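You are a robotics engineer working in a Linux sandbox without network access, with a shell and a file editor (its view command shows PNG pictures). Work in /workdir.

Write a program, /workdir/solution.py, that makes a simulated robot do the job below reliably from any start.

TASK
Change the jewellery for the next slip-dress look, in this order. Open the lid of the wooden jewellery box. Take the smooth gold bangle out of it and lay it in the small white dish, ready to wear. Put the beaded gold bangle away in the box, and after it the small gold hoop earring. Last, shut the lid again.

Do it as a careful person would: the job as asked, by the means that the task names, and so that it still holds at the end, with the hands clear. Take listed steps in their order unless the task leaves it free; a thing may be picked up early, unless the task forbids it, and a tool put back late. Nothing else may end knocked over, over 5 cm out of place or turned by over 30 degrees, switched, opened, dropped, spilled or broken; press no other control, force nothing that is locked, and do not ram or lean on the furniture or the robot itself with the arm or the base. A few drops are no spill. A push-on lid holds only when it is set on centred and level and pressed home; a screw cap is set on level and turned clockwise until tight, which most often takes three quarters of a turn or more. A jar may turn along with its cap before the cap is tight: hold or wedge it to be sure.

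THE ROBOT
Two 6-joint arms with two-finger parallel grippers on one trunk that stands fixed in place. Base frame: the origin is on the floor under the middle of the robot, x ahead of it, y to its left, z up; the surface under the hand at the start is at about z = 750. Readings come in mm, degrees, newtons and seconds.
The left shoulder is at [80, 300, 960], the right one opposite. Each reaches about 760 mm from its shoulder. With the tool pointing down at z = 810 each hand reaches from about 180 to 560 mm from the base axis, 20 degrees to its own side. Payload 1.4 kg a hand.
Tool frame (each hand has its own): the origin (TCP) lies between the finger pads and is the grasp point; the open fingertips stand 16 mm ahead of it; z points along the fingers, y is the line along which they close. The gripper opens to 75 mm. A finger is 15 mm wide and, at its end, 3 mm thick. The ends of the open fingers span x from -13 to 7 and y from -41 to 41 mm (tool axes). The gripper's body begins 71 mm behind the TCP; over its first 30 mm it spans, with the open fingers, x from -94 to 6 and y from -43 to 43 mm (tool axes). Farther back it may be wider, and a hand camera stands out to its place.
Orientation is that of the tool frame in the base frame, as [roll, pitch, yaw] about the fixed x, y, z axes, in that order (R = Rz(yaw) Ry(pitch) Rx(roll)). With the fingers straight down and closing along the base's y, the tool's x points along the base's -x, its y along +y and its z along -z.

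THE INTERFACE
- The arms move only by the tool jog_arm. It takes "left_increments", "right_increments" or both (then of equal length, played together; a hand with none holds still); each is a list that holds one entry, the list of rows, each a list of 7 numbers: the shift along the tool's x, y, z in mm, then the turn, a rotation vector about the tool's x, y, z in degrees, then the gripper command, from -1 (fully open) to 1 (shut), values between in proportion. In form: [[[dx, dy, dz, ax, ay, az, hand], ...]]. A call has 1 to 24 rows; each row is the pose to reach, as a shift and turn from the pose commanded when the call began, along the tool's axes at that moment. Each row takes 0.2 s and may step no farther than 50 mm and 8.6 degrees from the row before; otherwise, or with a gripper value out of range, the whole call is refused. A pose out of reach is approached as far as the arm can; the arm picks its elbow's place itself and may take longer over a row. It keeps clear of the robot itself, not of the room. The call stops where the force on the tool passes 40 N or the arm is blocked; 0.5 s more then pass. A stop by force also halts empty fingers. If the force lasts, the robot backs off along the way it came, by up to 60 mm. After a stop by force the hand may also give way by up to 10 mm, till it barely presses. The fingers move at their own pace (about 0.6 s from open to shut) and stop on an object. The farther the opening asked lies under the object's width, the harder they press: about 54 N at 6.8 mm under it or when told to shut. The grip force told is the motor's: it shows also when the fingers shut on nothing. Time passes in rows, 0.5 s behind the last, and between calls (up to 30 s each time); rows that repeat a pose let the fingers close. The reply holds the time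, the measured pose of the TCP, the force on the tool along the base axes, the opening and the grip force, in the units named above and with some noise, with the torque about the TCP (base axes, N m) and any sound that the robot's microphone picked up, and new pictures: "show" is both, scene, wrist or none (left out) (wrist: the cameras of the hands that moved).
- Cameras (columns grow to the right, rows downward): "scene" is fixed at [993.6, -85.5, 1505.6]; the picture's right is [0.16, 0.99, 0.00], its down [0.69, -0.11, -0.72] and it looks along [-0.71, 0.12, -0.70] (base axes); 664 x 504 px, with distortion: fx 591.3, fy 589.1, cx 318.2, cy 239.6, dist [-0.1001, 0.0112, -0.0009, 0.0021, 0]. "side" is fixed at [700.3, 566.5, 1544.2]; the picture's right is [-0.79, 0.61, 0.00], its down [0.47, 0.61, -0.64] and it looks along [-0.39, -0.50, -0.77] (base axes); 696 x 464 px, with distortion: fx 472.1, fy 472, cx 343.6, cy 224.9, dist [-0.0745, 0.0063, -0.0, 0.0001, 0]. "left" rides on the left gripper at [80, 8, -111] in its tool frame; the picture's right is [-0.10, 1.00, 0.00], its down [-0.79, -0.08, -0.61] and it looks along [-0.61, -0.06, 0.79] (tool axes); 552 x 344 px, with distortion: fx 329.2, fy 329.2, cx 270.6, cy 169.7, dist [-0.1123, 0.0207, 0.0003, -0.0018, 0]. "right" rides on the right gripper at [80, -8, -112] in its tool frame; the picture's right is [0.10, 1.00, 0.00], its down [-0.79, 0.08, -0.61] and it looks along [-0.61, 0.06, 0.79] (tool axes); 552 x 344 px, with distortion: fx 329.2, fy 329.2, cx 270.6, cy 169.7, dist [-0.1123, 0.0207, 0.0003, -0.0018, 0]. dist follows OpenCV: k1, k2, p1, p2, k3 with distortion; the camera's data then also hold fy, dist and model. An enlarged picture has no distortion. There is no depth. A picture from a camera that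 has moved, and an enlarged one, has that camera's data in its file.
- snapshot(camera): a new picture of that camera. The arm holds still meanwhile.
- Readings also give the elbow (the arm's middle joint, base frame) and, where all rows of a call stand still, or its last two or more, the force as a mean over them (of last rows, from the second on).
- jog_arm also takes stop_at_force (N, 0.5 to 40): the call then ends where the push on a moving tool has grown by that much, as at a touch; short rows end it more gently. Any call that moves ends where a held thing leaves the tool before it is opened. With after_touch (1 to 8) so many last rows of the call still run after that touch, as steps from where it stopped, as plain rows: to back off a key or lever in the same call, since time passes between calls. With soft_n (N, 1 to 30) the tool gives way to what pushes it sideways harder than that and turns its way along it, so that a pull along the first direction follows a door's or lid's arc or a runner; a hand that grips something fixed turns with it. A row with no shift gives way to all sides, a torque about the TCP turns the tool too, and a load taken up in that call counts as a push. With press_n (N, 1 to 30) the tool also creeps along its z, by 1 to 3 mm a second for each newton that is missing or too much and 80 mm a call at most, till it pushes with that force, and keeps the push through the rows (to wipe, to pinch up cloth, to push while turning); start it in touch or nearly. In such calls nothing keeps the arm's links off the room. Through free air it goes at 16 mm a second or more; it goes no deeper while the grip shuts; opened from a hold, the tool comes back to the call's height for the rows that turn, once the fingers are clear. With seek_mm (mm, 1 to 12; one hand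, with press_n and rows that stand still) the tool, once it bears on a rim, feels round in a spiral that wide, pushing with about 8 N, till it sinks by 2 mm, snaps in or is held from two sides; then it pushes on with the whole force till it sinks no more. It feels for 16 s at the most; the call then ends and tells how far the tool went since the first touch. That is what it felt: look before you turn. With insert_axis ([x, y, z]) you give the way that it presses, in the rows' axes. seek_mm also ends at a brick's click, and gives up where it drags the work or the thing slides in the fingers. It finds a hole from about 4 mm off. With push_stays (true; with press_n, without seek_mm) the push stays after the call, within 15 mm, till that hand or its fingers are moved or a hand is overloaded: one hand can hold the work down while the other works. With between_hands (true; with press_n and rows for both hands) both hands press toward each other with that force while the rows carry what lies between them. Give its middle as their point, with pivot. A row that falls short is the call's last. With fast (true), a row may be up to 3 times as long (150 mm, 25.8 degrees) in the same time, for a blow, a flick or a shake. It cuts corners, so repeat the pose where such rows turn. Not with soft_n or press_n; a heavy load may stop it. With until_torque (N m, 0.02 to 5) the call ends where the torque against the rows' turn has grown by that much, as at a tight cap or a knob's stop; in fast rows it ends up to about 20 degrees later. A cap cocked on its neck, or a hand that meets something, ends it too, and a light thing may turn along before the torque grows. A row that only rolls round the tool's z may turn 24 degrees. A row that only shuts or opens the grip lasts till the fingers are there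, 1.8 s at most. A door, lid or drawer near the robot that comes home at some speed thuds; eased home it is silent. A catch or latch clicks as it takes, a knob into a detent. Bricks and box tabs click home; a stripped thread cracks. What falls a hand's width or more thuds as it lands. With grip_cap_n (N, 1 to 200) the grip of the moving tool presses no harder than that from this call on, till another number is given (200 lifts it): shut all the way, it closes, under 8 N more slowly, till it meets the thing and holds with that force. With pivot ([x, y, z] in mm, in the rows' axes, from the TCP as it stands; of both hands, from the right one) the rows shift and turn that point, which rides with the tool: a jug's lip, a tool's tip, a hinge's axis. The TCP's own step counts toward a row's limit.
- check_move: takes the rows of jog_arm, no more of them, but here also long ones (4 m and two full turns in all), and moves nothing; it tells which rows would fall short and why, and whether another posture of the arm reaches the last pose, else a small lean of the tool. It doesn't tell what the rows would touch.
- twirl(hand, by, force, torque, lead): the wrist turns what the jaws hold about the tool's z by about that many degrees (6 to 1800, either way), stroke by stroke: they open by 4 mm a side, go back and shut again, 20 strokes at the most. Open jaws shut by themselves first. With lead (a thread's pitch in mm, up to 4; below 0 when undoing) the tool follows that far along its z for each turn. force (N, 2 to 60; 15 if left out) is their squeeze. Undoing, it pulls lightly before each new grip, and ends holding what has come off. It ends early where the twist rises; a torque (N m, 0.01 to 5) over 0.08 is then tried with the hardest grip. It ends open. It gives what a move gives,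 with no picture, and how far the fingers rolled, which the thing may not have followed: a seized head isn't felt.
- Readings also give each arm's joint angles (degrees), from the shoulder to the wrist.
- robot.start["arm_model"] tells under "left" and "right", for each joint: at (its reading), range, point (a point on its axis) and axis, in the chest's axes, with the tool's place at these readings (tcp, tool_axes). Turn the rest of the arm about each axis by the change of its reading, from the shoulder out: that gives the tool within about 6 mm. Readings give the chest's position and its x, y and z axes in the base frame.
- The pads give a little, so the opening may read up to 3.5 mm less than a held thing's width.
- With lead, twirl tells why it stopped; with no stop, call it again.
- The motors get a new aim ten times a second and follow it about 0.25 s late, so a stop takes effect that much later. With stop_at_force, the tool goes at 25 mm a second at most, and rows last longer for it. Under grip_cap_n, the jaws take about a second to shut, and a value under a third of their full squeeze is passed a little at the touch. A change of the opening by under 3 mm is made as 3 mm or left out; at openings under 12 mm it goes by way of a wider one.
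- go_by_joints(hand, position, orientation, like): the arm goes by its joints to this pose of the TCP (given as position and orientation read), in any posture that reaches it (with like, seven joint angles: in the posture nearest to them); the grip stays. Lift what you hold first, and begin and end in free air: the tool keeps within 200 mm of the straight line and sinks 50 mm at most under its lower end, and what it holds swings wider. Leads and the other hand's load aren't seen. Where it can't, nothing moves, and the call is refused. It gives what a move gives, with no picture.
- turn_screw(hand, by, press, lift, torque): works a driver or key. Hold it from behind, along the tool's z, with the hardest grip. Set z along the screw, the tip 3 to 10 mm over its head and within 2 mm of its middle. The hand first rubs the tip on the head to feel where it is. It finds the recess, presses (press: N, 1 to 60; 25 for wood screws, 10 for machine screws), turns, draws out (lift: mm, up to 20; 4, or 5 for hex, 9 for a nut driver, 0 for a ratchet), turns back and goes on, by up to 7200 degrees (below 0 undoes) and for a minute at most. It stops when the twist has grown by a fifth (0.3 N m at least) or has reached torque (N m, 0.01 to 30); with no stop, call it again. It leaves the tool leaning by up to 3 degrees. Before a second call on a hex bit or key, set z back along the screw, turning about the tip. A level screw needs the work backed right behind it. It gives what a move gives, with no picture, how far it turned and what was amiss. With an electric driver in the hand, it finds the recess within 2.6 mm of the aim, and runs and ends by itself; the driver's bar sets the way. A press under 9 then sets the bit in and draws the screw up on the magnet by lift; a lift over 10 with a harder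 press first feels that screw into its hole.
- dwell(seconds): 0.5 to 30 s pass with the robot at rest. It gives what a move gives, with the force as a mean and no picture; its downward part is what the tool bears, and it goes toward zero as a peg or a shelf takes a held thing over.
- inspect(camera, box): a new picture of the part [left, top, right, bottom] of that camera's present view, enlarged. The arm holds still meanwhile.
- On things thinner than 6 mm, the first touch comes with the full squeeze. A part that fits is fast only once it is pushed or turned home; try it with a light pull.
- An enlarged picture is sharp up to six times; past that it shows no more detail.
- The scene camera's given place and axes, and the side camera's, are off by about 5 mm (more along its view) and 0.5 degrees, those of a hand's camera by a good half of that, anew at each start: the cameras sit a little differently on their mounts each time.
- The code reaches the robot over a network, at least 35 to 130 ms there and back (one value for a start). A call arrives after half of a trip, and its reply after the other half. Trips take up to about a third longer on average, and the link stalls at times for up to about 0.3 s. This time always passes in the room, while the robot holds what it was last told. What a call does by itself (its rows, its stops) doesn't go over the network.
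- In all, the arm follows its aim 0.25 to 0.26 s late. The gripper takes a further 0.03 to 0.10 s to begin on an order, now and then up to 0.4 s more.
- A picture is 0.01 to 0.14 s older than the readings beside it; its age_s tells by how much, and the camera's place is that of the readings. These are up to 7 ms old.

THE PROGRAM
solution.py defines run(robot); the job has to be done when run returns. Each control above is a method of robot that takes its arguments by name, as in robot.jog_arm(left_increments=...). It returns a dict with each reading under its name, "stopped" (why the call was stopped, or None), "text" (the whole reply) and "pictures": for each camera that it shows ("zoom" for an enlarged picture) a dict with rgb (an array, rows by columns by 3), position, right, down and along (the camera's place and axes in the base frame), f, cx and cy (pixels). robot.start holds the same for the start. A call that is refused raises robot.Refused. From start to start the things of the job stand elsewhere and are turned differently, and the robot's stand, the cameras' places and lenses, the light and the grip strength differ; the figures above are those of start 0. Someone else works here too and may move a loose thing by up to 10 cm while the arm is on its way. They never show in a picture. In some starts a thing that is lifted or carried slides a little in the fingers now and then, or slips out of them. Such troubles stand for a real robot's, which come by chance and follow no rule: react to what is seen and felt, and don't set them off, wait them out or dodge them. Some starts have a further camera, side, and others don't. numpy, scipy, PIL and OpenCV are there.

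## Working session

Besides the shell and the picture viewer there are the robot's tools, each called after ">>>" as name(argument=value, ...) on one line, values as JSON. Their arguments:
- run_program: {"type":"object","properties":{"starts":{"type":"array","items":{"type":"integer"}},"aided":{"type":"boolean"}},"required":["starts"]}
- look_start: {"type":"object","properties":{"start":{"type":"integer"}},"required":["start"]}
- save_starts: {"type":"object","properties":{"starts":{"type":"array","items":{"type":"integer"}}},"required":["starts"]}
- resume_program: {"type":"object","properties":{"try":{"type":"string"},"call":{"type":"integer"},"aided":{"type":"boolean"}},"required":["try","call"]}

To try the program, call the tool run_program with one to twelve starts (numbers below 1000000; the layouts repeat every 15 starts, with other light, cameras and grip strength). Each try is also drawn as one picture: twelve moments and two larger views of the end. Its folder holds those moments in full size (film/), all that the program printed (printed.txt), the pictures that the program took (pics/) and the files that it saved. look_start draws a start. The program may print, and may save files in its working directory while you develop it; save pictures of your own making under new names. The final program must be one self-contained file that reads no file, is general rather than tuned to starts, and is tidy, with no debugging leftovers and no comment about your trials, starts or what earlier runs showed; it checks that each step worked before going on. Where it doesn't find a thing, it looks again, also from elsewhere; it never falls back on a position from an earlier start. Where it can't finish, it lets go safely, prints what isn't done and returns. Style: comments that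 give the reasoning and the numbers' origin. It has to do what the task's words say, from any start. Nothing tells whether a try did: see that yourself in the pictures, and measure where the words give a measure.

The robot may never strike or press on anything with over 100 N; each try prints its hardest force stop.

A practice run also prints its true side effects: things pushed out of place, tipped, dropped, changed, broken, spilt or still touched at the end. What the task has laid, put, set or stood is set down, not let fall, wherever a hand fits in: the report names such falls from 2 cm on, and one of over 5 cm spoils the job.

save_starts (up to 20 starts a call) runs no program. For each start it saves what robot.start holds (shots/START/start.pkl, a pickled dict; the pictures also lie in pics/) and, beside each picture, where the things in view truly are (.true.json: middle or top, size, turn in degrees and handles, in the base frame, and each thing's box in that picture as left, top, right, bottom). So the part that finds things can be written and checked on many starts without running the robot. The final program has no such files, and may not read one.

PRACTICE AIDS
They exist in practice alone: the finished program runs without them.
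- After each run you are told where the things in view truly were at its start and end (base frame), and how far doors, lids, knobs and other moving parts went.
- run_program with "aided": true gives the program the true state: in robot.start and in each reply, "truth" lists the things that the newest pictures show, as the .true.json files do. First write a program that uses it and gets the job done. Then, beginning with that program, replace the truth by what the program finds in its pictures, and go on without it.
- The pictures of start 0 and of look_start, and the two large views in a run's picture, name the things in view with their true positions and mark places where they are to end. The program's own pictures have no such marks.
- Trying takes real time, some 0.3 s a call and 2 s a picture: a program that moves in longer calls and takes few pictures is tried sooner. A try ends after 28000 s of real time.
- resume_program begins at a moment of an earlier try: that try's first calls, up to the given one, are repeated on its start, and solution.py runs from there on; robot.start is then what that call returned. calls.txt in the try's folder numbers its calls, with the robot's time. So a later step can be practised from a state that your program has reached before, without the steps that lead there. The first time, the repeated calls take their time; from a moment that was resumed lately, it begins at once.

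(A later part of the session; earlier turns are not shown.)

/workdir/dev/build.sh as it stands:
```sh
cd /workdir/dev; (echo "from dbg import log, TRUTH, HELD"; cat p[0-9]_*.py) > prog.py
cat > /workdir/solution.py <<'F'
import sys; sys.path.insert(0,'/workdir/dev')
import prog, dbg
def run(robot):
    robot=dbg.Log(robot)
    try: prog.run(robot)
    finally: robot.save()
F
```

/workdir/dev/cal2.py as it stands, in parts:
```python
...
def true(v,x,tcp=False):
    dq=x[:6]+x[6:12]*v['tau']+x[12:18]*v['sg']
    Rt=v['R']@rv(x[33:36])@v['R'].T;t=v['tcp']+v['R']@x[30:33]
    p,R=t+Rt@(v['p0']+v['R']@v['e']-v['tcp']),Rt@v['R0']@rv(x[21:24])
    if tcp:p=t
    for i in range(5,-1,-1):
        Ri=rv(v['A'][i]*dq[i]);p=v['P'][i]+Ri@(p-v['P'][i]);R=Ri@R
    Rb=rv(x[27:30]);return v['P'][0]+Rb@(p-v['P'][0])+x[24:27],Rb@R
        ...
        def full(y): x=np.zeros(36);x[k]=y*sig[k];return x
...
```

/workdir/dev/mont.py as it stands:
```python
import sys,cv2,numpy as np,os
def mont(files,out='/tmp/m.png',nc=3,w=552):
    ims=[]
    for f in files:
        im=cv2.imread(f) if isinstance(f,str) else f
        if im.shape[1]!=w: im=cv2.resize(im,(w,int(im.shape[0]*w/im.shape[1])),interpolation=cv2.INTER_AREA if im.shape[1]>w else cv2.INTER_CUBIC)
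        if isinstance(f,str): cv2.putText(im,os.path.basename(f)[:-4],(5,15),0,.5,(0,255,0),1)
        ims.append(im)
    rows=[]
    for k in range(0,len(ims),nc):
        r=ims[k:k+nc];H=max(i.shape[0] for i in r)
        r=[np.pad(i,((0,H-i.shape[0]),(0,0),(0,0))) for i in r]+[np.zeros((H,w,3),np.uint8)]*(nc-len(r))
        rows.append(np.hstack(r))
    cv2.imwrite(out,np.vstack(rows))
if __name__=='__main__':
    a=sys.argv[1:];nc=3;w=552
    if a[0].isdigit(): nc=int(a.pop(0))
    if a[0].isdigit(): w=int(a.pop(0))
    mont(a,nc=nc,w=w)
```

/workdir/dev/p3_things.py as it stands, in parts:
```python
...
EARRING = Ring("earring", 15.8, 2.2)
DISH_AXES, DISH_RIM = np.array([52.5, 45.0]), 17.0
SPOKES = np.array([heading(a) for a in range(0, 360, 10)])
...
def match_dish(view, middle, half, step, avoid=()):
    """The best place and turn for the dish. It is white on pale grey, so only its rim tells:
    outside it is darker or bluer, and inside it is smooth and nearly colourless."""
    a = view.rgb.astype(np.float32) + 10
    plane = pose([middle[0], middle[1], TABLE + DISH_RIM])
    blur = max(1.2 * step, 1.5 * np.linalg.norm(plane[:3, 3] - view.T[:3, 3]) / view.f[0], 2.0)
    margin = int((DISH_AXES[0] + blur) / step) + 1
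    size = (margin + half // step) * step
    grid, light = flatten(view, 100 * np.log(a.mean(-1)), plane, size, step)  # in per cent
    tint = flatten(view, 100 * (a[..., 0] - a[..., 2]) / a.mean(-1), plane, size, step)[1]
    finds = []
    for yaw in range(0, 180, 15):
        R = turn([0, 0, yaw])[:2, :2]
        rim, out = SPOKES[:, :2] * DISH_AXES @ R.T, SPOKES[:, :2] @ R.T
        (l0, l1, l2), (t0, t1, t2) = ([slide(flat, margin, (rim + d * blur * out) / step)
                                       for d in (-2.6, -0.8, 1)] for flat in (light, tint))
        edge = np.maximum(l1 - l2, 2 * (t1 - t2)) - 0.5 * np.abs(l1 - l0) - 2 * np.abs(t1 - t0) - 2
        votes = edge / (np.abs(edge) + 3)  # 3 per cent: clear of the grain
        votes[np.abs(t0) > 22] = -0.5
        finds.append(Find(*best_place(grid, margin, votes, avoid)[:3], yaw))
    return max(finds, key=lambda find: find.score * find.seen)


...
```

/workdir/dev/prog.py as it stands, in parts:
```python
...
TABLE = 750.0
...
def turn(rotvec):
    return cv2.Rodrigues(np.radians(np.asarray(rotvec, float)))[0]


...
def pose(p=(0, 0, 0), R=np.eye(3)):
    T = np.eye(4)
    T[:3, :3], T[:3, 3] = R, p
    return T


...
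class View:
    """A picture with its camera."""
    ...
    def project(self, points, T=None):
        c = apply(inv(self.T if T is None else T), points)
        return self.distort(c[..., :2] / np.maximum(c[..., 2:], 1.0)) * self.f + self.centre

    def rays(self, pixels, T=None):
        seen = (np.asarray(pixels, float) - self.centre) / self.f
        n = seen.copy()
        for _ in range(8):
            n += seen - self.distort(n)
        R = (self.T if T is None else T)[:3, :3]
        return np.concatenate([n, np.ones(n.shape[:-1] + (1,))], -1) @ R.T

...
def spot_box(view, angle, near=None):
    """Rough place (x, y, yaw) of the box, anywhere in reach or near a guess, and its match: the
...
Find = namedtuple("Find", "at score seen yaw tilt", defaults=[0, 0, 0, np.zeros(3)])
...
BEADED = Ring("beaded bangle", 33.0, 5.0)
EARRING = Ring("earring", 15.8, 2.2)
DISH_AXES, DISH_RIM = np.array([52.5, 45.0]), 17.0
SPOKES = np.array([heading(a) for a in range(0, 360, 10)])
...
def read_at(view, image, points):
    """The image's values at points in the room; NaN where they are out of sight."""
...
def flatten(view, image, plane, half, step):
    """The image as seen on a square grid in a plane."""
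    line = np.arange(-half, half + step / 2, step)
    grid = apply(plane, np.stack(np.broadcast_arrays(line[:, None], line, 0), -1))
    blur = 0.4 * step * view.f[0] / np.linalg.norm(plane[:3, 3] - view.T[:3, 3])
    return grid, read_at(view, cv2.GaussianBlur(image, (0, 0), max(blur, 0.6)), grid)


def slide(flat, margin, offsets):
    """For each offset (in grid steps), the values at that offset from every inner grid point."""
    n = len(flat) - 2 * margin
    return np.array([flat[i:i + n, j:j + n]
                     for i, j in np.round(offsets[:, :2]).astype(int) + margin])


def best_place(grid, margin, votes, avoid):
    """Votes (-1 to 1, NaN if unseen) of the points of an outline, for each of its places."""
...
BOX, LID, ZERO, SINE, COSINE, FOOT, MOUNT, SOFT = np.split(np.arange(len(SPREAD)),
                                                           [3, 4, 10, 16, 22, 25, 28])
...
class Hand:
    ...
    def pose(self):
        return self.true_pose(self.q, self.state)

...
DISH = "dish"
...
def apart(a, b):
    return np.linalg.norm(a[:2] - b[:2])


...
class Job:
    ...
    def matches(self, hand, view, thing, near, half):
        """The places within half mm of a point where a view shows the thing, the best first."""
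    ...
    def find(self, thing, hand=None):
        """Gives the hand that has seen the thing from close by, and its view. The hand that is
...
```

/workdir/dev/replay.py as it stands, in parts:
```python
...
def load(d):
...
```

View /tmp/m.png

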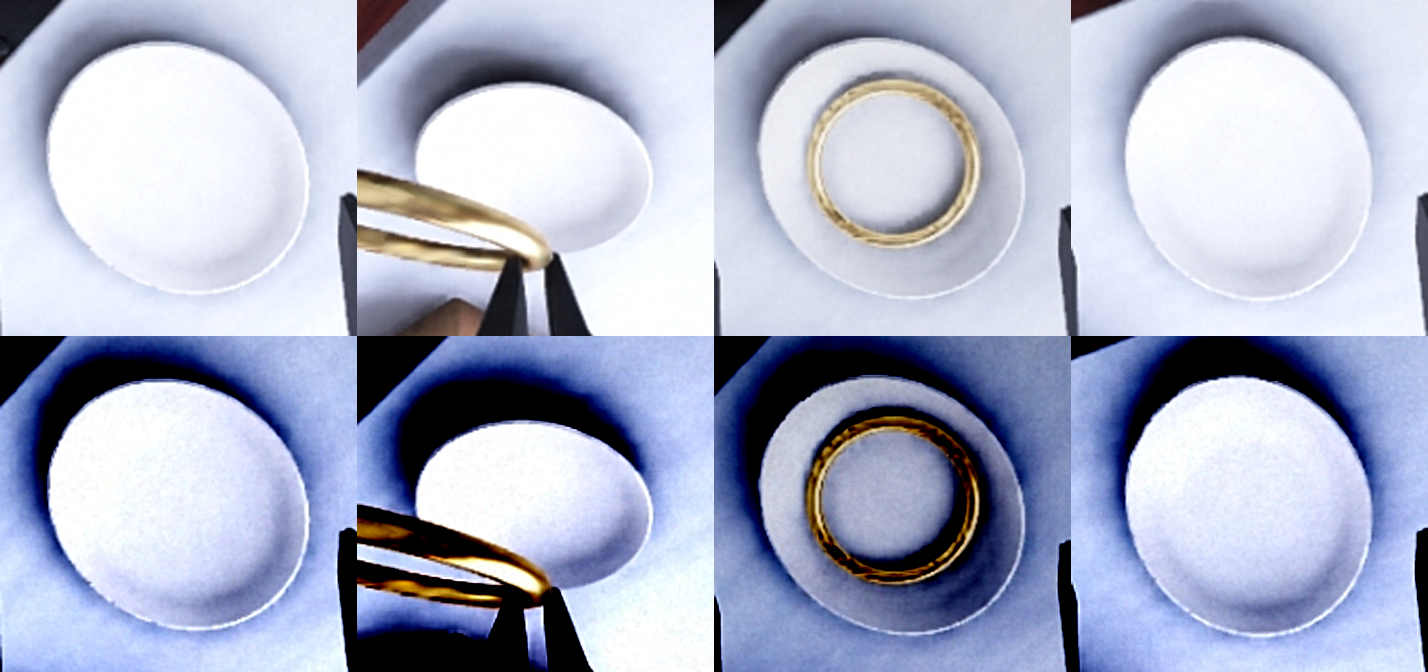

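```bash
cd /workdir && cat > dev/t_dish.py <<'E'
import sys,glob,pickle; sys.path.insert(0,'/workdir/dev')
from prog import *
import prog
def data(part=0,parts=1):
    for f in sorted(glob.glob('/tmp/dish/*.pkl'))[part::parts]:
        for e in pickle.load(open(f,'rb')): yield e
def two(fn,v,at,half,avoid=()):
    f=fn(v,at,half,3.0,avoid);return fn(v,f.at,6,0.6,avoid)
E
cat > /tmp/prof.py <<'E'
import sys; sys.path.insert(0,'/workdir/dev')
from t_dish import *
import collections
S=collections.defaultdict(list);keep=[]
for e in data():
    off=np.degrees(np.arccos(((e['c']-e['view'].T[:3,3])/e['dist'])@e['view'].T[:3,2]))
    e['off']=off
    if e['seen']>.5 and e['dist']<430 and off<22: keep.append(e)
print(len(keep),collections.Counter(e['kind'] for e in keep))
pickle.dump(keep,open('/tmp/dish_pos.pkl','wb'))
rng=np.random.default_rng(0);neg=[e for e in data() if rng.random()<.14]
print(len(neg));pickle.dump(neg,open('/tmp/dish_neg.pkl','wb'))
import time;t=time.time()
for e in keep:
    f=two(match_dish,e['view'],e['c'],30);S[e['kind']].append((f.score,f.seen,apart(f.at,e['c']),e['run']))
print(time.time()-t)
for k,v in S.items():
    a=np.array([x[:3] for x in v]);print(k,len(v),'score pct 0,2,10,50',np.percentile(a[:,0],[0,2,10,50]).round(2).tolist(),'err',np.percentile(a[:,2],[50,90,100]).round(1).tolist(),'fail',((a[:,0]<.46)|(a[:,0]*a[:,1]<.38)).sum())
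    print('   ',[(r[9:],round(s,2),round(n,2),round(d)) for s,n,d,r in sorted(v)[:10]])
E
export OMP_NUM_THREADS=1 OPENBLAS_NUM_THREADS=1; python /tmp/prof.py
```

```text
187 Counter({'laid': 74, 'empty': 71, 'held': 42})
249
23.018482446670532
empty 71 score pct 0,2,10,50 [0.13, 0.36, 0.6, 0.79] err [1.8, 3.2, 5.1] fail 4
    [('79', 0.13, 0.53, 2), ('4', 0.35, 0.5, 3), ('40', 0.38, 0.5, 2), ('10', 0.42, 0.44, 1), ('25502', 0.5, 1.0, 4), ('5', 0.55, 1.0, 1), ('2401', 0.58, 1.0, 2), ('25502', 0.6, 1.0, 3), ('30', 0.65, 1.0, 1), ('0', 0.65, 1.0, 2)]
held 42 score pct 0,2,10,50 [0.45, 0.51, 0.63, 0.85] err [3.2, 4.9, 11.2] fail 3
    [('25502', 0.45, 0.58, 5), ('5', 0.53, 0.75, 4), ('25502', 0.55, 0.58, 4), ('25502', 0.55, 0.58, 5), ('44', 0.62, 0.64, 3), ('1', 0.74, 0.61, 2), ('6', 0.76, 0.58, 3), ('2401', 0.76, 0.58, 4), ('43', 0.78, 0.72, 11), ('42', 0.78, 0.67, 4)]
laid 74 score pct 0,2,10,50 [0.11, 0.3, 0.38, 0.73] err [2.5, 5.4, 7.2] fail 15
    [('42', 0.11, 1.0, 5), ('123456', 0.25, 0.64, 6), ('25502', 0.34, 1.0, 5), ('6', 0.35, 0.61, 3), ('36', 0.35, 0.61, 7), ('25502', 0.37, 1.0, 5), ('5', 0.38, 1.0, 4), ('2401', 0.38, 1.0, 3), ('79', 0.39, 0.69, 3), ('25502', 0.39, 1.0, 6)]
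```

```bash
cd /workdir && cat > /tmp/pol.py <<'E'
import sys; sys.path.insert(0,'/workdir/dev')
from t_dish import *
P=pickle.load(open('/tmp/dish_pos.pkl','rb'))
pick=[e for e in P if e['kind']=='laid' and e['seen']>.95]
seenr=set();rows=[]
for e in pick:
    s=e['run'][9:]
    if s in seenr or s not in('42','25502','5','2401','0','98','36','24'): continue
    seenr.add(s);v=e['view'];f=two(match_dish,v,e['c'],10)
    ang=np.radians(np.arange(0,360,1.0));u=np.c_[np.cos(ang),np.sin(ang)]
    R=turn([0,0,e['yaw']])[:2,:2];d=np.arange(-14,10,.5)
    p=f.at[:2]+(u*DISH_AXES)@R.T+d[:,None,None]*(u@R.T)
    p=np.concatenate([p,np.full(p.shape[:2]+(1,),767.)],-1)
    im=np.stack([np.nan_to_num(read_at(v,v.rgb[...,k].astype(np.float32),p)) for k in(2,1,0)],-1)
    im=np.clip((im-np.median(im))*3+150,0,255).astype(np.uint8)
    im=cv2.resize(im,None,fx=2,fy=3,interpolation=cv2.INTER_NEAREST);cv2.putText(im,s,(5,15),0,.5,(0,200,0),1);im[84,::20]=(0,0,255);rows.append(im)
if len(rows)%2: rows.append(rows[0]*0)
cv2.imwrite('/tmp/m.png',np.vstack([np.hstack(rows[i:i+2]) for i in range(0,len(rows),2)]))
E
python /tmp/pol.py
```

```text
(no output)
```

View /tmp/m.png

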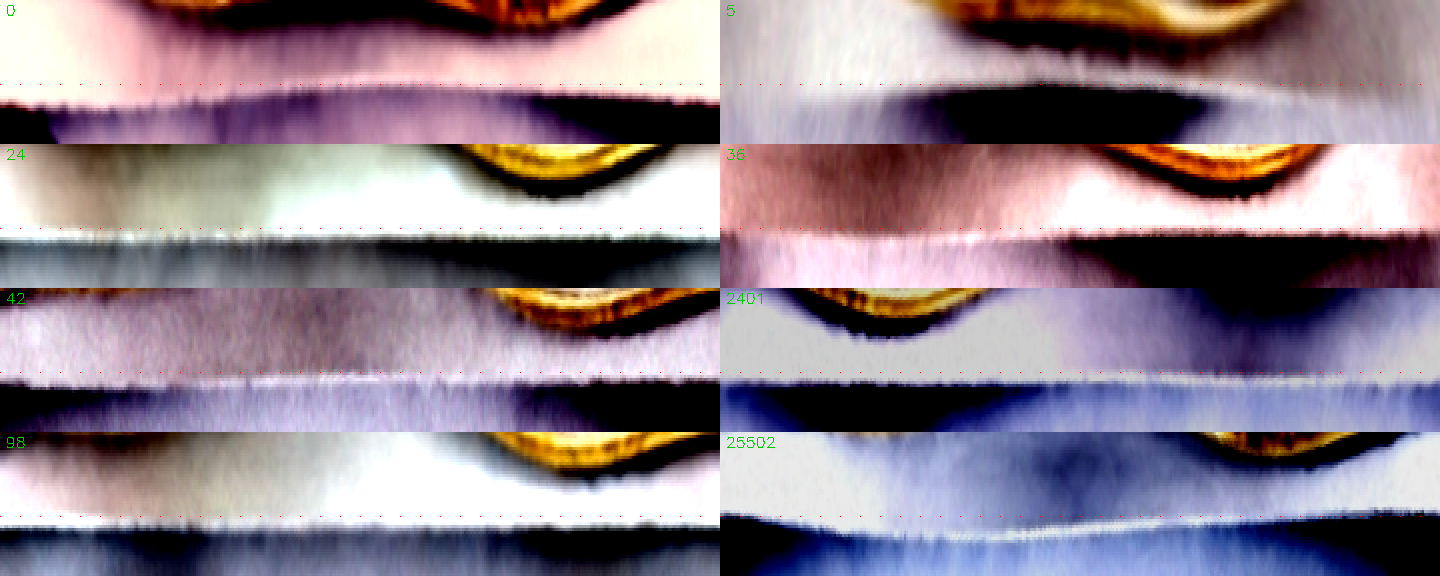

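```bash
cd /workdir && python - <<'E'
import json,glob
for f in glob.glob('shots/[0-3]/pics/*scene.true.json')+glob.glob('shots/[0-3]/*scene.true.json'):
    j=json.load(open(f));j=j if isinstance(j,list) else j.get('things',j)
    print([t for t in j if 'dish' in t['name']][:2]);break
E
ls shots/0 shots/0/pics
cat > /tmp/var.py <<'E'
import sys; sys.path.insert(0,'/workdir/dev')
from t_dish import *
import collections,copy
def make(axes,ds,vote,minblur=2.0):
    axes=np.array(axes)
    def fn(view, middle, half, step, avoid=()):
        a = view.rgb.astype(np.float32) + 10
        plane = pose([middle[0], middle[1], TABLE + DISH_RIM])
        blur = max(1.2 * step, 1.5 * np.linalg.norm(plane[:3, 3] - view.T[:3, 3]) / view.f[0], minblur)
        margin = int((axes[0] + max(ds)*blur) / step) + 2
        size = (margin + half // step) * step
        grid, light = flatten(view, 100 * np.log(a.mean(-1)), plane, size, step)
        tint = flatten(view, 100 * (a[..., 0] - a[..., 2]) / a.mean(-1), plane, size, step)[1]
        finds = []
        for yaw in range(0, 180, 15):
            R = turn([0, 0, yaw])[:2, :2]
            rim, out = SPOKES[:, :2] * axes @ R.T, SPOKES[:, :2] @ R.T
            l,t = ([slide(flat, margin, (rim + d * blur * out) / step) for d in ds] for flat in (light, tint))
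            edge=vote(l,t)
            votes = edge / (np.abs(edge) + 3)
            votes[np.abs(t[0]) > 22] = -0.5
            finds.append(Find(*best_place(grid, margin, votes, avoid)[:3], yaw))
        return max(finds, key=lambda find: find.score * find.seen)
    return fn
old=lambda l,t:np.maximum(l[1]-l[2],2*(t[1]-t[2]))-.5*abs(l[1]-l[0])-2*abs(t[1]-t[0])-2
def crest(l,t): return np.maximum(np.maximum(l[1],l[2])-l[3],2*(t[1]-t[3]))-.5*abs(l[1]-l[0])-2*abs(t[1]-t[0])-2
def crest2(l,t): return np.maximum(np.maximum(l[1],l[2])-np.minimum(l[3],l[1]),2*(t[1]-t[3]))-.5*abs(l[1]-l[0])-2*abs(t[1]-t[0])-2
def crest3(l,t): return np.maximum(np.maximum(l[1],l[2])-np.minimum(l[3],l[1]),2*(t[1]-t[3]))-.5*abs(l[1]-l[0])-1*abs(t[1]-t[0])-2
def crest4(l,t): return np.maximum(np.maximum(l[1],l[2])-np.minimum(l[3],l[1]),2*(t[1]-t[3]))-.5*abs(l[1]-l[0])-2*abs(t[1]-t[0])-1
A=(54,46.4)
VAR={'old':make((52.5,45),(-2.6,-.8,1),old),
 'axes':make(A,(-2.6,-.8,1),old),
 'axes1':make((53.5,46),(-2.6,-.8,1),old),
 'crest':make(A,(-2.6,-1.4,-.4,1),crest),
 'crest2':make(A,(-2.6,-1.4,-.4,1),crest2),
 'crest3':make(A,(-2.6,-1.4,-.4,1),crest3),
 'crest4':make(A,(-2.6,-1.4,-.4,1),crest4),
}
exec(open('/tmp/more.py').read()) if __import__('os').path.exists('/tmp/more.py') else 0
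if __name__=='__main__':
  P=pickle.load(open('/tmp/dish_pos.pkl','rb'));N=pickle.load(open('/tmp/dish_neg.pkl','rb'))[::2]
  for name in sys.argv[1:]:
    fn=VAR[name];S=collections.defaultdict(list)
    for e in P:
        if e['seen']<.58: continue
        f=two(fn,e['view'],e['c'],30);S[e['kind']].append((f.score,f.seen,apart(f.at,e['c']),e['run']))
    s=name+'\n'
    for k,v in S.items():
        a=np.array([x[:3] for x in v]);s+='   %s %d pct0,5,20,50 %s err %s fail %d  %s\n'%(k,len(v),np.percentile(a[:,0],[0,5,20,50]).round(2).tolist(),np.percentile(a[:,2],[50,90,100]).round(1).tolist(),((a[:,0]<.46)|(a[:,0]*a[:,1]<.38)).sum(),[(r[9:],round(x,2)) for x,n,d,r in sorted(v)[:4]])
    F=[]
    for e in N:
        v=e['view'];r=v.rays(np.array([276,120.]));at=v.T[:3,3]+r*(767-v.T[2,3])/r[2]
        if r[2]>-.2: continue
        f=two(fn,v,at,150,[e['c']])
        if apart(f.at,e['c'])>28: F.append((min(f.score-.08,f.score*f.seen),f.score,f.seen,e['run'][9:],apart(f.at,e['c'])))
    a=np.array([x[0] for x in F]);s+='   false %d pct50,90,97,100 %s pass %d %s'%(len(F),np.percentile(a,[50,90,97,100]).round(2).tolist(),(a>.38).sum(),[(x[3],round(x[1],2),round(x[2],2),round(x[4])) for x in sorted(F)[-3:]])
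    print(s,flush=True)
E
export OMP_NUM_THREADS=1 OPENBLAS_NUM_THREADS=1; rm -f /tmp/more.py; (python /tmp/var.py old axes1 crest2 crest4 > /tmp/a.txt 2>&1 & python /tmp/var.py axes crest crest3 > /tmp/b.txt 2>&1; wait); cat /tmp/a.txt /tmp/b.txt
```

```text
[{'name': 'trinket dish', 'top': [439.0, 145.0, 754.0], 'size': [64.0, 55.0], 'yaw': 4.0}, {'name': 'trinket dish', 'centre': [439.0, 145.0, 759.0], 'size': [108.0, 92.0, 18.0], 'yaw': 4.0, 'tilt': 0, 'foot_top_z': [750.0, 768.0], 'box': [364, 284, 413, 326]}]
shots/0:
pics
start.pkl

shots/0/pics:
000_left.json
000_left.png
000_left.true.json
000_right.json
000_right.png
000_right.true.json
000_scene.json
000_scene.png
000_scene.true.json
000_side.json
000_side.png
000_side.true.json
old
   empty 69 pct0,5,20,50 [0.38, 0.56, 0.69, 0.79] err [1.7, 3.3, 5.1] fail 2  [('40', 0.38), ('10', 0.42), ('25502', 0.5), ('5', 0.55)]
   held 29 pct0,5,20,50 [0.45, 0.54, 0.75, 0.83] err [3.6, 5.7, 11.2] fail 3  [('25502', 0.45), ('5', 0.53), ('25502', 0.55), ('25502', 0.55)]
   laid 74 pct0,5,20,50 [0.11, 0.35, 0.47, 0.73] err [2.5, 5.4, 7.2] fail 15  [('42', 0.11), ('123456', 0.25), ('25502', 0.34), ('6', 0.35)]
   false 122 pct50,90,97,100 [0.08, 0.18, 0.22, 0.26] pass 0 [('10', 0.53, 0.42, 110), ('53', 0.48, 0.5, 109), ('20', 0.73, 0.36, 108)]
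axes1
   empty 69 pct0,5,20,50 [0.41, 0.67, 0.77, 0.84] err [1.9, 3.4, 5.5] fail 2  [('40', 0.41), ('10', 0.47), ('5', 0.59), ('34', 0.65)]
   held 29 pct0,5,20,50 [0.4, 0.49, 0.76, 0.84] err [3.0, 5.9, 14.1] fail 4  [('5', 0.4), ('25502', 0.44), ('25502', 0.56), ('25502', 0.58)]
   laid 74 pct0,5,20,50 [0.16, 0.42, 0.65, 0.8] err [2.7, 4.8, 6.7] fail 6  [('42', 0.16), ('123456', 0.29), ('36', 0.34), ('6', 0.39)]
   false 121 pct50,90,97,100 [0.08, 0.17, 0.22, 0.25] pass 0 [('38', 0.77, 0.31, 161), ('10', 0.54, 0.44, 102), ('20', 0.76, 0.33, 107)]
crest2
   empty 69 pct0,5,20,50 [0.58, 0.77, 0.84, 0.87] err [1.9, 3.5, 5.5] fail 2  [('40', 0.58), ('10', 0.66), ('5', 0.68), ('35', 0.77)]
   held 29 pct0,5,20,50 [0.54, 0.8, 0.84, 0.87] err [3.1, 5.2, 11.6] fail 0  [('5', 0.54), ('6', 0.8), ('44', 0.81), ('25502', 0.82)]
   laid 74 pct0,5,20,50 [0.31, 0.65, 0.81, 0.85] err [2.6, 4.7, 6.0] fail 2  [('42', 0.31), ('123456', 0.52), ('79', 0.61), ('36', 0.61)]
   false 112 pct50,90,97,100 [0.16, 0.26, 0.31, 0.33] pass 0 [('3', 0.4, 0.86, 112), ('10', 0.71, 0.44, 102), ('95', 0.65, 0.5, 167)]
crest4
   empty 69 pct0,5,20,50 [0.65, 0.78, 0.85, 0.88] err [1.9, 3.5, 5.5] fail 2  [('40', 0.65), ('10', 0.7), ('5', 0.73), ('35', 0.78)]
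   held 29 pct0,5,20,50 [0.62, 0.83, 0.85, 0.88] err [3.1, 5.2, 11.6] fail 0  [('5', 0.62), ('44', 0.83), ('6', 0.83), ('25502', 0.84)]
   laid 74 pct0,5,20,50 [0.4, 0.7, 0.83, 0.86] err [2.6, 4.7, 6.0] fail 2  [('42', 0.4), ('123456', 0.57), ('79', 0.63), ('36', 0.68)]
   false 114 pct50,90,97,100 [0.21, 0.31, 0.34, 0.4] pass 1 [('42', 0.42, 0.97, 103), ('42', 0.44, 0.94, 112), ('3', 0.48, 0.86, 110)]
axes
   empty 69 pct0,5,20,50 [0.39, 0.66, 0.76, 0.82] err [2.2, 3.5, 5.2] fail 3  [('40', 0.39), ('10', 0.47), ('5', 0.58), ('43', 0.64)]
   held 29 pct0,5,20,50 [0.39, 0.48, 0.74, 0.83] err [2.5, 5.1, 11.3] fail 5  [('5', 0.39), ('25502', 0.43), ('25502', 0.56), ('25502', 0.57)]
   laid 74 pct0,5,20,50 [0.11, 0.45, 0.63, 0.78] err [2.7, 4.8, 8.4] fail 7  [('42', 0.11), ('123456', 0.31), ('6', 0.32), ('5', 0.44)]
   false 120 pct50,90,97,100 [0.08, 0.17, 0.21, 0.24] pass 0 [('43', 0.49, 0.47, 113), ('10', 0.53, 0.44, 103), ('20', 0.68, 0.36, 109)]
crest
   empty 69 pct0,5,20,50 [0.58, 0.77, 0.84, 0.87] err [1.9, 3.5, 5.5] fail 2  [('40', 0.58), ('10', 0.65), ('5', 0.68), ('35', 0.77)]
   held 29 pct0,5,20,50 [0.53, 0.64, 0.8, 0.87] err [3.2, 11.9, 14.4] fail 3  [('5', 0.53), ('25502', 0.61), ('25502', 0.69), ('25502', 0.69)]
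   laid 74 pct0,5,20,50 [0.31, 0.61, 0.75, 0.85] err [2.6, 4.7, 6.0] fail 2  [('42', 0.31), ('123456', 0.42), ('25502', 0.54), ('79', 0.61)]
   false 119 pct50,90,97,100 [0.13, 0.25, 0.3, 0.32] pass 0 [('53', 0.65, 0.47, 105), ('3', 0.39, 0.86, 112), ('10', 0.71, 0.44, 102)]
crest3
   empty 69 pct0,5,20,50 [0.61, 0.78, 0.85, 0.87] err [1.9, 3.5, 5.5] fail 2  [('40', 0.61), ('10', 0.67), ('5', 0.71), ('35', 0.77)]
   held 29 pct0,5,20,50 [0.59, 0.81, 0.85, 0.88] err [3.1, 5.2, 11.2] fail 0  [('5', 0.59), ('6', 0.81), ('44', 0.82), ('25502', 0.83)]
   laid 74 pct0,5,20,50 [0.38, 0.67, 0.82, 0.86] err [2.5, 4.7, 5.7] fail 2  [('42', 0.38), ('123456', 0.55), ('36', 0.6), ('79', 0.65)]
   false 111 pct50,90,97,100 [0.18, 0.28, 0.3, 0.34] pass 0 [('95', 0.66, 0.47, 169), ('10', 0.73, 0.44, 102), ('3', 0.42, 0.86, 112)]
```

```bash
cd /workdir && python - <<'E'
p='dev/p3_things.py';s=open(p).read()
s=s.replace("np.array([52.5, 45.0]), 17.0","np.array([54.0, 46.0]), 17.0")
s=s.replace('''    outside it is darker or bluer, and inside it is smooth and nearly colourless."""''','''    outside it is darker or bluer, or, where the wall lies in shade, the rim's crest is brighter
    than that. Inside it is smooth and nearly colourless."""''')
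old=s[s.index("        (l0, l1, l2), (t0, t1, t2) ="):s.index("        votes = edge / (np.abs(edge) + 3)")]
new='''        (deep, wall, crest, outside), (t_deep, t_wall, _, t_outside) = (
            [slide(flat, margin, (rim + d * blur * out) / step) for d in (-2.6, -1.4, -0.4, 1)]
            for flat in (light, tint))
        brighter = np.maximum(wall, crest) - np.minimum(wall, outside)
        rough = 0.5 * np.abs(wall - deep) + np.abs(t_wall - t_deep)
        edge = np.maximum(brighter, 2 * (t_wall - t_outside)) - rough - 2
'''
s=s.replace(old,new).replace("votes[np.abs(t0) > 22]","votes[np.abs(t_deep) > 22]")
open(p,'w').write(s)
E
sh dev/build.sh; cp dev/old/solution_v3.py solution.py; grep -n DISH_AXES dev/p[0-9]_*.py | cut -c1-140; echo "VAR['new']=match_dish" > /tmp/more.py; export OMP_NUM_THREADS=1 OPENBLAS_NUM_THREADS=1; python /tmp/var.py new
```

```text
dev/p3_things.py:14:DISH_AXES, DISH_RIM = np.array([54.0, 46.0]), 17.0
dev/p3_things.py:150:    margin = int((DISH_AXES[0] + blur) / step) + 1
dev/p3_things.py:157:        rim, out = SPOKES[:, :2] * DISH_AXES @ R.T, SPOKES[:, :2] @ R.T
dev/p5_job.py:327:        outline = at + SPOKES * (DISH_AXES[1] if thing is DISH else thing.radius)
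dev/p5_job.py:395:        return [(find.at, DISH_AXES[0] if thing is DISH else thing.radius + thing.wire)
new
   empty 69 pct0,5,20,50 [0.6, 0.77, 0.84, 0.87] err [1.8, 3.5, 5.5] fail 2  [('40', 0.6), ('10', 0.67), ('5', 0.69), ('35', 0.77)]
   held 29 pct0,5,20,50 [0.65, 0.81, 0.84, 0.87] err [3.2, 4.8, 11.5] fail 0  [('5', 0.65), ('6', 0.81), ('44', 0.82), ('2401', 0.83)]
   laid 74 pct0,5,20,50 [0.37, 0.69, 0.81, 0.86] err [2.4, 4.8, 7.8] fail 2  [('42', 0.37), ('123456', 0.56), ('36', 0.58), ('5', 0.68)]
   false 115 pct50,90,97,100 [0.18, 0.27, 0.31, 0.37] pass 0 [('53', 0.63, 0.53, 99), ('3', 0.41, 0.89, 109), ('95', 0.74, 0.5, 167)]
```

>>> save_starts(starts=[700000,700016,700032,700048,700064,700080,700096,700112,700128,700144,700160,700176,700192,700208,700224,700240,700256,700272,700288,700304])

```text
shots/700000: start.pkl, pics/000_scene.true.json, pics/000_right.true.json, pics/000_left.true.json, pics/000_side.true.json
shots/700016: start.pkl, pics/000_scene.true.json, pics/000_right.true.json, pics/000_left.true.json, pics/000_side.true.json
shots/700032: start.pkl, pics/000_scene.true.json, pics/000_right.true.json, pics/000_left.true.json, pics/000_side.true.json
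shots/700048: start.pkl, pics/000_scene.true.json, pics/000_right.true.json, pics/000_left.true.json, pics/000_side.true.json
shots/700064: start.pkl, pics/000_scene.true.json, pics/000_right.true.json, pics/000_left.true.json, pics/000_side.true.json
shots/700080: start.pkl, pics/000_scene.true.json, pics/000_right.true.json, pics/000_left.true.json, pics/000_side.true.json
shots/700096: start.pkl, pics/000_scene.true.json, pics/000_right.true.json, pics/000_left.true.json, pics/000_side.true.json
shots/700112: start.pkl, pics/000_scene.true.json, pics/000_right.true.json, pics/000_left.true.json, pics/000_side.true.json
shots/700128: start.pkl, pics/000_scene.true.json, pics/000_right.true.json, pics/000_left.true.json, pics/000_side.true.json
shots/700144: start.pkl, pics/000_scene.true.json, pics/000_right.true.json, pics/000_left.true.json, pics/000_side.true.json
shots/700160: start.pkl, pics/000_scene.true.json, pics/000_right.true.json, pics/000_left.true.json, pics/000_side.true.json
shots/700176: start.pkl, pics/000_scene.true.json, pics/000_right.true.json, pics/000_left.true.json, pics/000_side.true.json
shots/700192: start.pkl, pics/000_scene.true.json, pics/000_right.true.json, pics/000_left.true.json, pics/000_side.true.json
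shots/700208: start.pkl, pics/000_scene.true.json, pics/000_right.true.json, pics/000_left.true.json, pics/000_side.true.json
shots/700224: start.pkl, pics/000_scene.true.json, pics/000_right.true.json, pics/000_left.true.json, pics/000_side.true.json
shots/700240: start.pkl, pics/000_scene.true.json, pics/000_right.true.json, pics/000_left.true.json, pics/000_side.true.json
shots/700256: start.pkl, pics/000_scene.true.json, pics/000_right.true.json, pics/000_left.true.json, pics/000_side.true.json
shots/700272: start.pkl, pics/000_scene.true.json, pics/000_right.true.json, pics/000_left.true.json, pics/000_side.true.json
shots/700288: start.pkl, pics/000_scene.true.json, pics/000_right.true.json, pics/000_left.true.json, pics/000_side.true.json
shots/700304: start.pkl, pics/000_scene.true.json, pics/000_right.true.json, pics/000_left.true.json, pics/000_side.true.json
```

>>> save_starts(starts=[700320,700336,700352,700368,700384,700400,700416,700432,700448,700464,700480,700496,700512,700528,700544,700560,700576,700592,700608,700624])

```text
shots/700320: start.pkl, pics/000_scene.true.json, pics/000_right.true.json, pics/000_left.true.json, pics/000_side.true.json
shots/700336: start.pkl, pics/000_scene.true.json, pics/000_right.true.json, pics/000_left.true.json, pics/000_side.true.json
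shots/700352: start.pkl, pics/000_scene.true.json, pics/000_right.true.json, pics/000_left.true.json, pics/000_side.true.json
shots/700368: start.pkl, pics/000_scene.true.json, pics/000_right.true.json, pics/000_left.true.json, pics/000_side.true.json
shots/700384: start.pkl, pics/000_scene.true.json, pics/000_right.true.json, pics/000_left.true.json, pics/000_side.true.json
shots/700400: start.pkl, pics/000_scene.true.json, pics/000_right.true.json, pics/000_left.true.json, pics/000_side.true.json
shots/700416: start.pkl, pics/000_scene.true.json, pics/000_right.true.json, pics/000_left.true.json, pics/000_side.true.json
shots/700432: start.pkl, pics/000_scene.true.json, pics/000_right.true.json, pics/000_left.true.json, pics/000_side.true.json
shots/700448: start.pkl, pics/000_scene.true.json, pics/000_right.true.json, pics/000_left.true.json, pics/000_side.true.json
shots/700464: start.pkl, pics/000_scene.true.json, pics/000_right.true.json, pics/000_left.true.json, pics/000_side.true.json
shots/700480: start.pkl, pics/000_scene.true.json, pics/000_right.true.json, pics/000_left.true.json, pics/000_side.true.json
shots/700496: start.pkl, pics/000_scene.true.json, pics/000_right.true.json, pics/000_left.true.json, pics/000_side.true.json
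shots/700512: start.pkl, pics/000_scene.true.json, pics/000_right.true.json, pics/000_left.true.json, pics/000_side.true.json
shots/700528: start.pkl, pics/000_scene.true.json, pics/000_right.true.json, pics/000_left.true.json, pics/000_side.true.json
shots/700544: start.pkl, pics/000_scene.true.json, pics/000_right.true.json, pics/000_left.true.json, pics/000_side.true.json
shots/700560: start.pkl, pics/000_scene.true.json, pics/000_right.true.json, pics/000_left.true.json, pics/000_side.true.json
shots/700576: start.pkl, pics/000_scene.true.json, pics/000_right.true.json, pics/000_left.true.json, pics/000_side.true.json
shots/700592: start.pkl, pics/000_scene.true.json, pics/000_right.true.json, pics/000_left.true.json, pics/000_side.true.json
shots/700608: start.pkl, pics/000_scene.true.json, pics/000_right.true.json, pics/000_left.true.json, pics/000_side.true.json
shots/700624: start.pkl, pics/000_scene.true.json, pics/000_right.true.json, pics/000_left.true.json, pics/000_side.true.json
```

```bash
cd /workdir && cat > dev/t_light.py <<'E'
import sys,glob,pickle,json,os; sys.path.insert(0,'/workdir/dev')
import dbg; dbg.log=lambda *a:None
from prog import *
import prog; prog.log=dbg.log
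class R:
    def __init__(s,st): s.start=st
for d in sorted(glob.glob('/workdir/shots/*'),key=lambda d:int(d.split('/')[-1]))[int(sys.argv[1])::2]:
    st=pickle.load(open(d+'/start.pkl','rb'));job=Job(R(st));T={}
    for f in glob.glob(d+'/pics/*.true.json'):
        j=json.load(open(f));j=j if isinstance(j,list) else j.get('things',j)
        T.update({t['name']:np.array(t['centre']) for t in j if 'centre' in t})
    h=job.hands[0];s=d.split('/')[-1].ljust(7)
    for cam in job.cameras:
        v=View(st['pictures'][cam]);place,m=spot_box(v,0)
        s+='|%s box %.1f%s'%(cam[:2],m,'' if apart(place,T['jewellery box'])<25 else '!')
        h.state[BOX]=[*T['jewellery box'][:2],0];v.blocks=h.obstacles
        for thing,n in((DISH,'trinket dish'),(BEADED,'beaded bangle'),(EARRING,'hoop earring')):
            if n not in T: s+=' ?';continue
            fs=[f for y in(-220,220) for f in job.matches(h,v,thing,np.array([450,y,TABLE]),260)]
            ok=[f.score for f in fs if apart(f.at,T[n])<25];s+=' %s%s'%('%d'%(100*max(ok)) if ok else '--','+'*(len(fs)-len(ok)))
    a=[View(st['pictures'][c]).rgb for c in('left','right')]
    s=s.ljust(62)+' sat %s med %s'%([int(100*(x.min(-1)>250).mean()) for x in a],[np.median(x[:150].reshape(-1,3),0).astype(int).tolist() for x in a][0])
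    print(s,flush=True)
E
export OMP_NUM_THREADS=1 OPENBLAS_NUM_THREADS=1; (timeout 550 python dev/t_light.py 0 > /tmp/a.txt 2>&1 & timeout 550 python dev/t_light.py 1 > /tmp/b.txt 2>&1; wait); sort -n /tmp/a.txt /tmp/b.txt | sed 's/  */ /g; s/, /,/g; s/ box//g'
```

```text
0 |sc 1.9 93+ 83 72|si 1.9 --+++ 83 62 sat [21,0] med [255,245,250]
1 |sc 1.9 88++ 81 60|si 1.9 85+ 81 70 sat [0,0] med [212,220,242]
2 |sc 1.6 79+++ 70 43|si 1.9 90 83 45 sat [0,2] med [240,229,231]
3 |sc 1.9 84+++ 77 56|si 1.3! 85+ 75 58 sat [0,0] med [199,185,187]
4 |sc 1.9 94+ 80 67|si 1.9 --++++ 76 63 sat [0,0] med [199,196,206]
5 |sc 1.9 89 80 68|si 1.9 89+++ 42 62 sat [6,0] med [235,231,249]
6 |sc 1.9 92+ 79 67|si 1.9 91+ 78 61 sat [1,0] med [216,231,253]
7 |sc 1.9 89+ 81 61|si 1.9 87 78 69 sat [0,0] med [236,224,226]
8 |sc 1.9 90+ 80 70|si 1.9 87+++ 78 67 sat [1,0] med [230,215,224]
9 |sc 1.8 86+++ 73 62|si 1.3! 65+++ 80 45 sat [0,0] med [211,207,217]
10 |sc 1.9 89+ 81 68|si 1.8 91 81 56 sat [0,1] med [215,210,222]
11 |sc 1.9 83 80 66|si 1.9 89+ 82 66 sat [0,2] med [233,235,249]
12 |sc 1.9 89++ 77 69|si 1.8 89+++ 81 58 sat [0,1] med [183,176,188]
13 |sc 1.9 89 77 70|si 1.9 87 81 60 sat [0,0] med [221,216,219]
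14 |sc 1.9 91++ 72 66|si 1.4! --++++ -- 30 sat [0,0] med [219,217,231]
15 |sc 1.9 78+ 77 61|si 1.9 93++ 80 70 sat [0,14] med [177,174,181]
16 |sc 1.9 89+ 82 71|si 1.9 84+ 81 56 sat [0,0] med [188,190,201]
17 |sc 1.6 81+++ 66 41|si 1.9 91+ 81 65 sat [0,0] med [214,209,215]
18 |sc 1.9 92+ 81 65|si 1.3! --++++ 78 54 sat [0,0] med [166,160,170]
19 |sc 1.9 90+ 82 59|si 1.9 82++ 80 66 sat [6,0] med [237,231,234]
700000 |sc 1.9 92++ 82 72|si 1.9 76+ 79 54 sat [0,0] med [236,226,231]
700016 |sc 1.9 88 80 71|si 1.9 85++ 76 68 sat [0,1] med [194,186,203]
700032 |sc 1.9 89 83 68|si 1.9 85+++ 80 57 sat [0,0] med [183,184,195]
700048 |sc 1.9 85+ 78 56|si 1.9 89+ 71 60 sat [0,0] med [219,215,235]
700064 |sc 1.9 91+ 79 64|si 1.9 89+++ 71 60 sat [0,0] med [190,196,209]
700080 |sc 1.9 93 80 67|si 1.9 80+++ 57 61 sat [0,0] med [189,185,197]
700096 |sc 1.9 88+ 81 72|si 1.8 86+ 79 50 sat [0,0] med [154,148,158]
700112 |sc 1.9 92+++ 82 49|si 1.3! 78+++ 80 69 sat [0,0] med [215,212,218]
700128 |sc 1.9 74++ 77 63|si 1.8 90+ 80 65 sat [0,0] med [195,192,204]
700144 |sc 1.9 92+ 82 70|si 1.9 91++ 82 60 sat [0,0] med [183,197,212]
700160 |sc 1.9 92+++ 79 68|si 1.7 90+ 73 55 sat [0,0] med [230,228,247]
700176 |sc 1.9 88 79 71|si 1.9 92+ 82 69 sat [0,0] med [232,220,232]
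700192 |sc 1.9 89++ 77 62|si 1.9 67++ 78 52 sat [1,0] med [225,223,232]
700208 |sc 1.9 89+ 78 55|si 1.9 73+++ 74 63 sat [20,1] med [251,248,249]
700224 |sc 1.9 84+++ 79 57|si 1.9 89+++ 78 67 sat [53,0] med [255,254,254]
700240 |sc 1.8 91 83 66|si 1.9 90++ 78 68 sat [0,0] med [191,196,206]
700256 |sc 1.9 83 80 71|si 1.9 87+++ 74 60 sat [0,0] med [246,232,242]
700272 |sc 1.9 85++ 79 65|si 1.8 87+ 78 50 sat [0,0] med [194,202,211]
700288 |sc 1.9 84+ 59 58|si 1.8 78+++ 68 51 sat [4,0] med [242,235,242]
700304 |sc 1.2! --++ 80 --+|si 1.9 63+++ 81 58 sat [0,0] med [201,191,202]
700320 |sc 1.9 86+ 78 62|si 1.8 90+ 81 46 sat [0,0] med [223,223,250]
700336 |sc 1.9 91 81 68|si 1.9 85++ 81 59 sat [2,0] med [230,225,225]
700352 |sc 1.0! 69+ 81 65|si 1.8 --++++ 72 55 sat [0,37] med [218,211,214]
700368 |sc 1.9 90 81 69|si 1.9 87+++ 78 60 sat [0,0] med [209,212,219]
700384 |sc 1.9 92 81 69|si 1.9 91+ 80 53 sat [14,0] med [247,244,253]
700400 |sc 1.9 90 79 72|si 1.7 81+++ 73 50 sat [10,16] med [248,237,240]
700416 |sc 1.9 91 81 71|si 1.8 85++ 79 70 sat [0,0] med [211,205,218]
700432 |sc 1.9 89++ 79 67|si 1.7 77+++ 81 56 sat [7,0] med [220,214,225]
700448 |sc 1.9 81 78 72|si 1.9 84++ 80 61 sat [0,0] med [201,200,205]
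700464 |sc 1.9! --++++ --+ 69|si 1.9 82+++ 79 -- sat [3,0] med [239,226,232]
700480 |sc 1.9 90+ 68 61|si 1.9 88++ 76 30 sat [6,0] med [244,232,234]
700496 |sc 1.9 92+ 81 70|si 1.3! 82++ 79 64 sat [9,3] med [236,225,240]
700512 |sc 1.8 86+++ 80 67|si 1.9 88++ 81 62 sat [1,0] med [231,242,253]
700528 |sc 1.9 91+++ 67 67|si 1.9 85+++ 57 63 sat [0,0] med [197,200,213]
700544 |sc 1.9 61+++ 81 53|si 1.9 89++ 77 62 sat [0,0] med [203,196,203]
700560 |sc 1.9 85 77 67|si 1.9 93+ 83 68 sat [0,0] med [217,221,238]
700576 |sc 1.9 88+ 80 59|si 1.8 79++ 82 56 sat [0,0] med [198,221,240]
700592 |sc 1.9 91+ 83 --|si 1.7 86+++ 78 52 sat [2,0] med [243,238,240]
700608 |sc 1.9 87++ 78 70|si 1.9 79++ 78 53 sat [0,0] med [208,200,204]
700624 |sc 1.8 91 80 57|si 1.9 83 80 70 sat [0,15] med [228,227,236]
```

```bash
cd /workdir && python dev/mont.py 3 480 shots/700464/pics/000_scene.png shots/700304/pics/000_scene.png shots/700352/pics/000_scene.png shots/700464/pics/000_side.png shots/700224/pics/000_left.png shots/700352/pics/000_right.png; python - <<'E'
import sys,pickle,json; sys.path.insert(0,'/workdir/dev')
from prog import *
for s in ('700464','700304','700352'):
    st=pickle.load(open('shots/%s/start.pkl'%s,'rb'));v=View(st['pictures']['scene'])
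    j=json.load(open('shots/%s/pics/000_scene.true.json'%s));j=j if isinstance(j,list) else j.get('things',j)
    print(s,v.T[:3,3],spot_box(v,0),[(t['name'],t['centre'],t['box'],v.project(t['centre'])) for t in j if 'centre' in t and t['name'] in('jewellery box','trinket dish')])
E
sed -n '/^def spot_box/,/^# ----/p' dev/p2_box.py
```

```text
700464 [ 732.4 -572.  1411. ] (array([467.2, -38.2,   0.4]), 1.8834635019302368) [('trinket dish', [396.0, 135.0, 759.0], [331, 217, 390, 253], array([360.1, 246.9])), ('jewellery box', [480.0, -60.0, 775.0], [285, 288, 411, 384], array([349.7, 329.2]))]
700304 [-237.1  593.1 1469.8] (array([433.7, -77.2,  47.2]), 1.2036974430084229) [('trinket dish', [372.0, 140.0, 759.0], [248, 284, 276, 323], array([272.6, 310.6])), ('jewellery box', [430.0, -10.0, 775.0], [319, 232, 371, 280], array([313.6, 253.2]))]
700352 [-285.4 -460.8 1404.3] (array([432. , -56.9, -64. ]), 0.9539506435394287) [('jewellery box', [430.0, -110.0, 775.0], [303, 264, 373, 313], array([373.2, 274.5])), ('trinket dish', [329.0, 82.0, 759.0], [200, 254, 263, 296], array([237.2, 275.6]))]
def spot_box(view, angle, near=None):
    """Rough place (x, y, yaw) of the box, anywhere in reach or near a guess, and its match: the
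    share of wood inside its outline less that in a band around it (2 at best)."""
    middle = np.r_[(480, 0) if near is None else near[:2], TABLE]
    scale = min(1, np.linalg.norm(middle - view.T[:3, 3]) / view.f[0] / 3)  # 3 mm a pixel will do
    wood = cv2.resize(wood_map(view), None, fx=scale, fy=scale, interpolation=cv2.INTER_AREA)
    parts = np.array([apply(T, corners(low - r, high + r))
                      for low, high, r, T in box_blocks(angle)[:2]])

    def match(place):
        pixels = (view.project(apply(box_frame(*place), parts)) + 0.5) * scale - 0.5
        if not view.inside(pixels[0].mean(0) / scale):
            return -2.0
        mask = np.zeros(wood.shape, np.uint8)
        for part in np.clip(pixels, -2000, 2000):
            cv2.fillConvexPoly(mask, cv2.convexHull((part * 16).astype(np.int32)), 1, shift=4)
        band = cv2.dilate(mask, np.ones((11, 11), np.uint8)) > mask
        return wood[mask > 0].mean() - (wood[band].mean() if band.any() else 1)

    if near is None:
        grid = [(x, y, yaw) for x in range(320, 660, 30) for y in range(-300, 301, 30)
                for yaw in (-45, 0, 45)]
    else:  # someone may have moved it by 100 mm
        grid = [np.add(near, (x, y, yaw)) for x in range(-120, 121, 20)
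                for y in range(-120, 121, 20) for yaw in (-25, 0, 25)]
    start = np.array(max(grid, key=match), float)
    fit = minimize(lambda place: -match(place), start, method="Nelder-Mead",
                   options={"initial_simplex": start + np.vstack([np.zeros(3), 12 * np.eye(3)]),
                            "xatol": 0.5, "fatol": 0.002})
    x, y, yaw = fit.x
    return np.array([x, y, (yaw + 90) % 180 - 90]), -fit.fun
```

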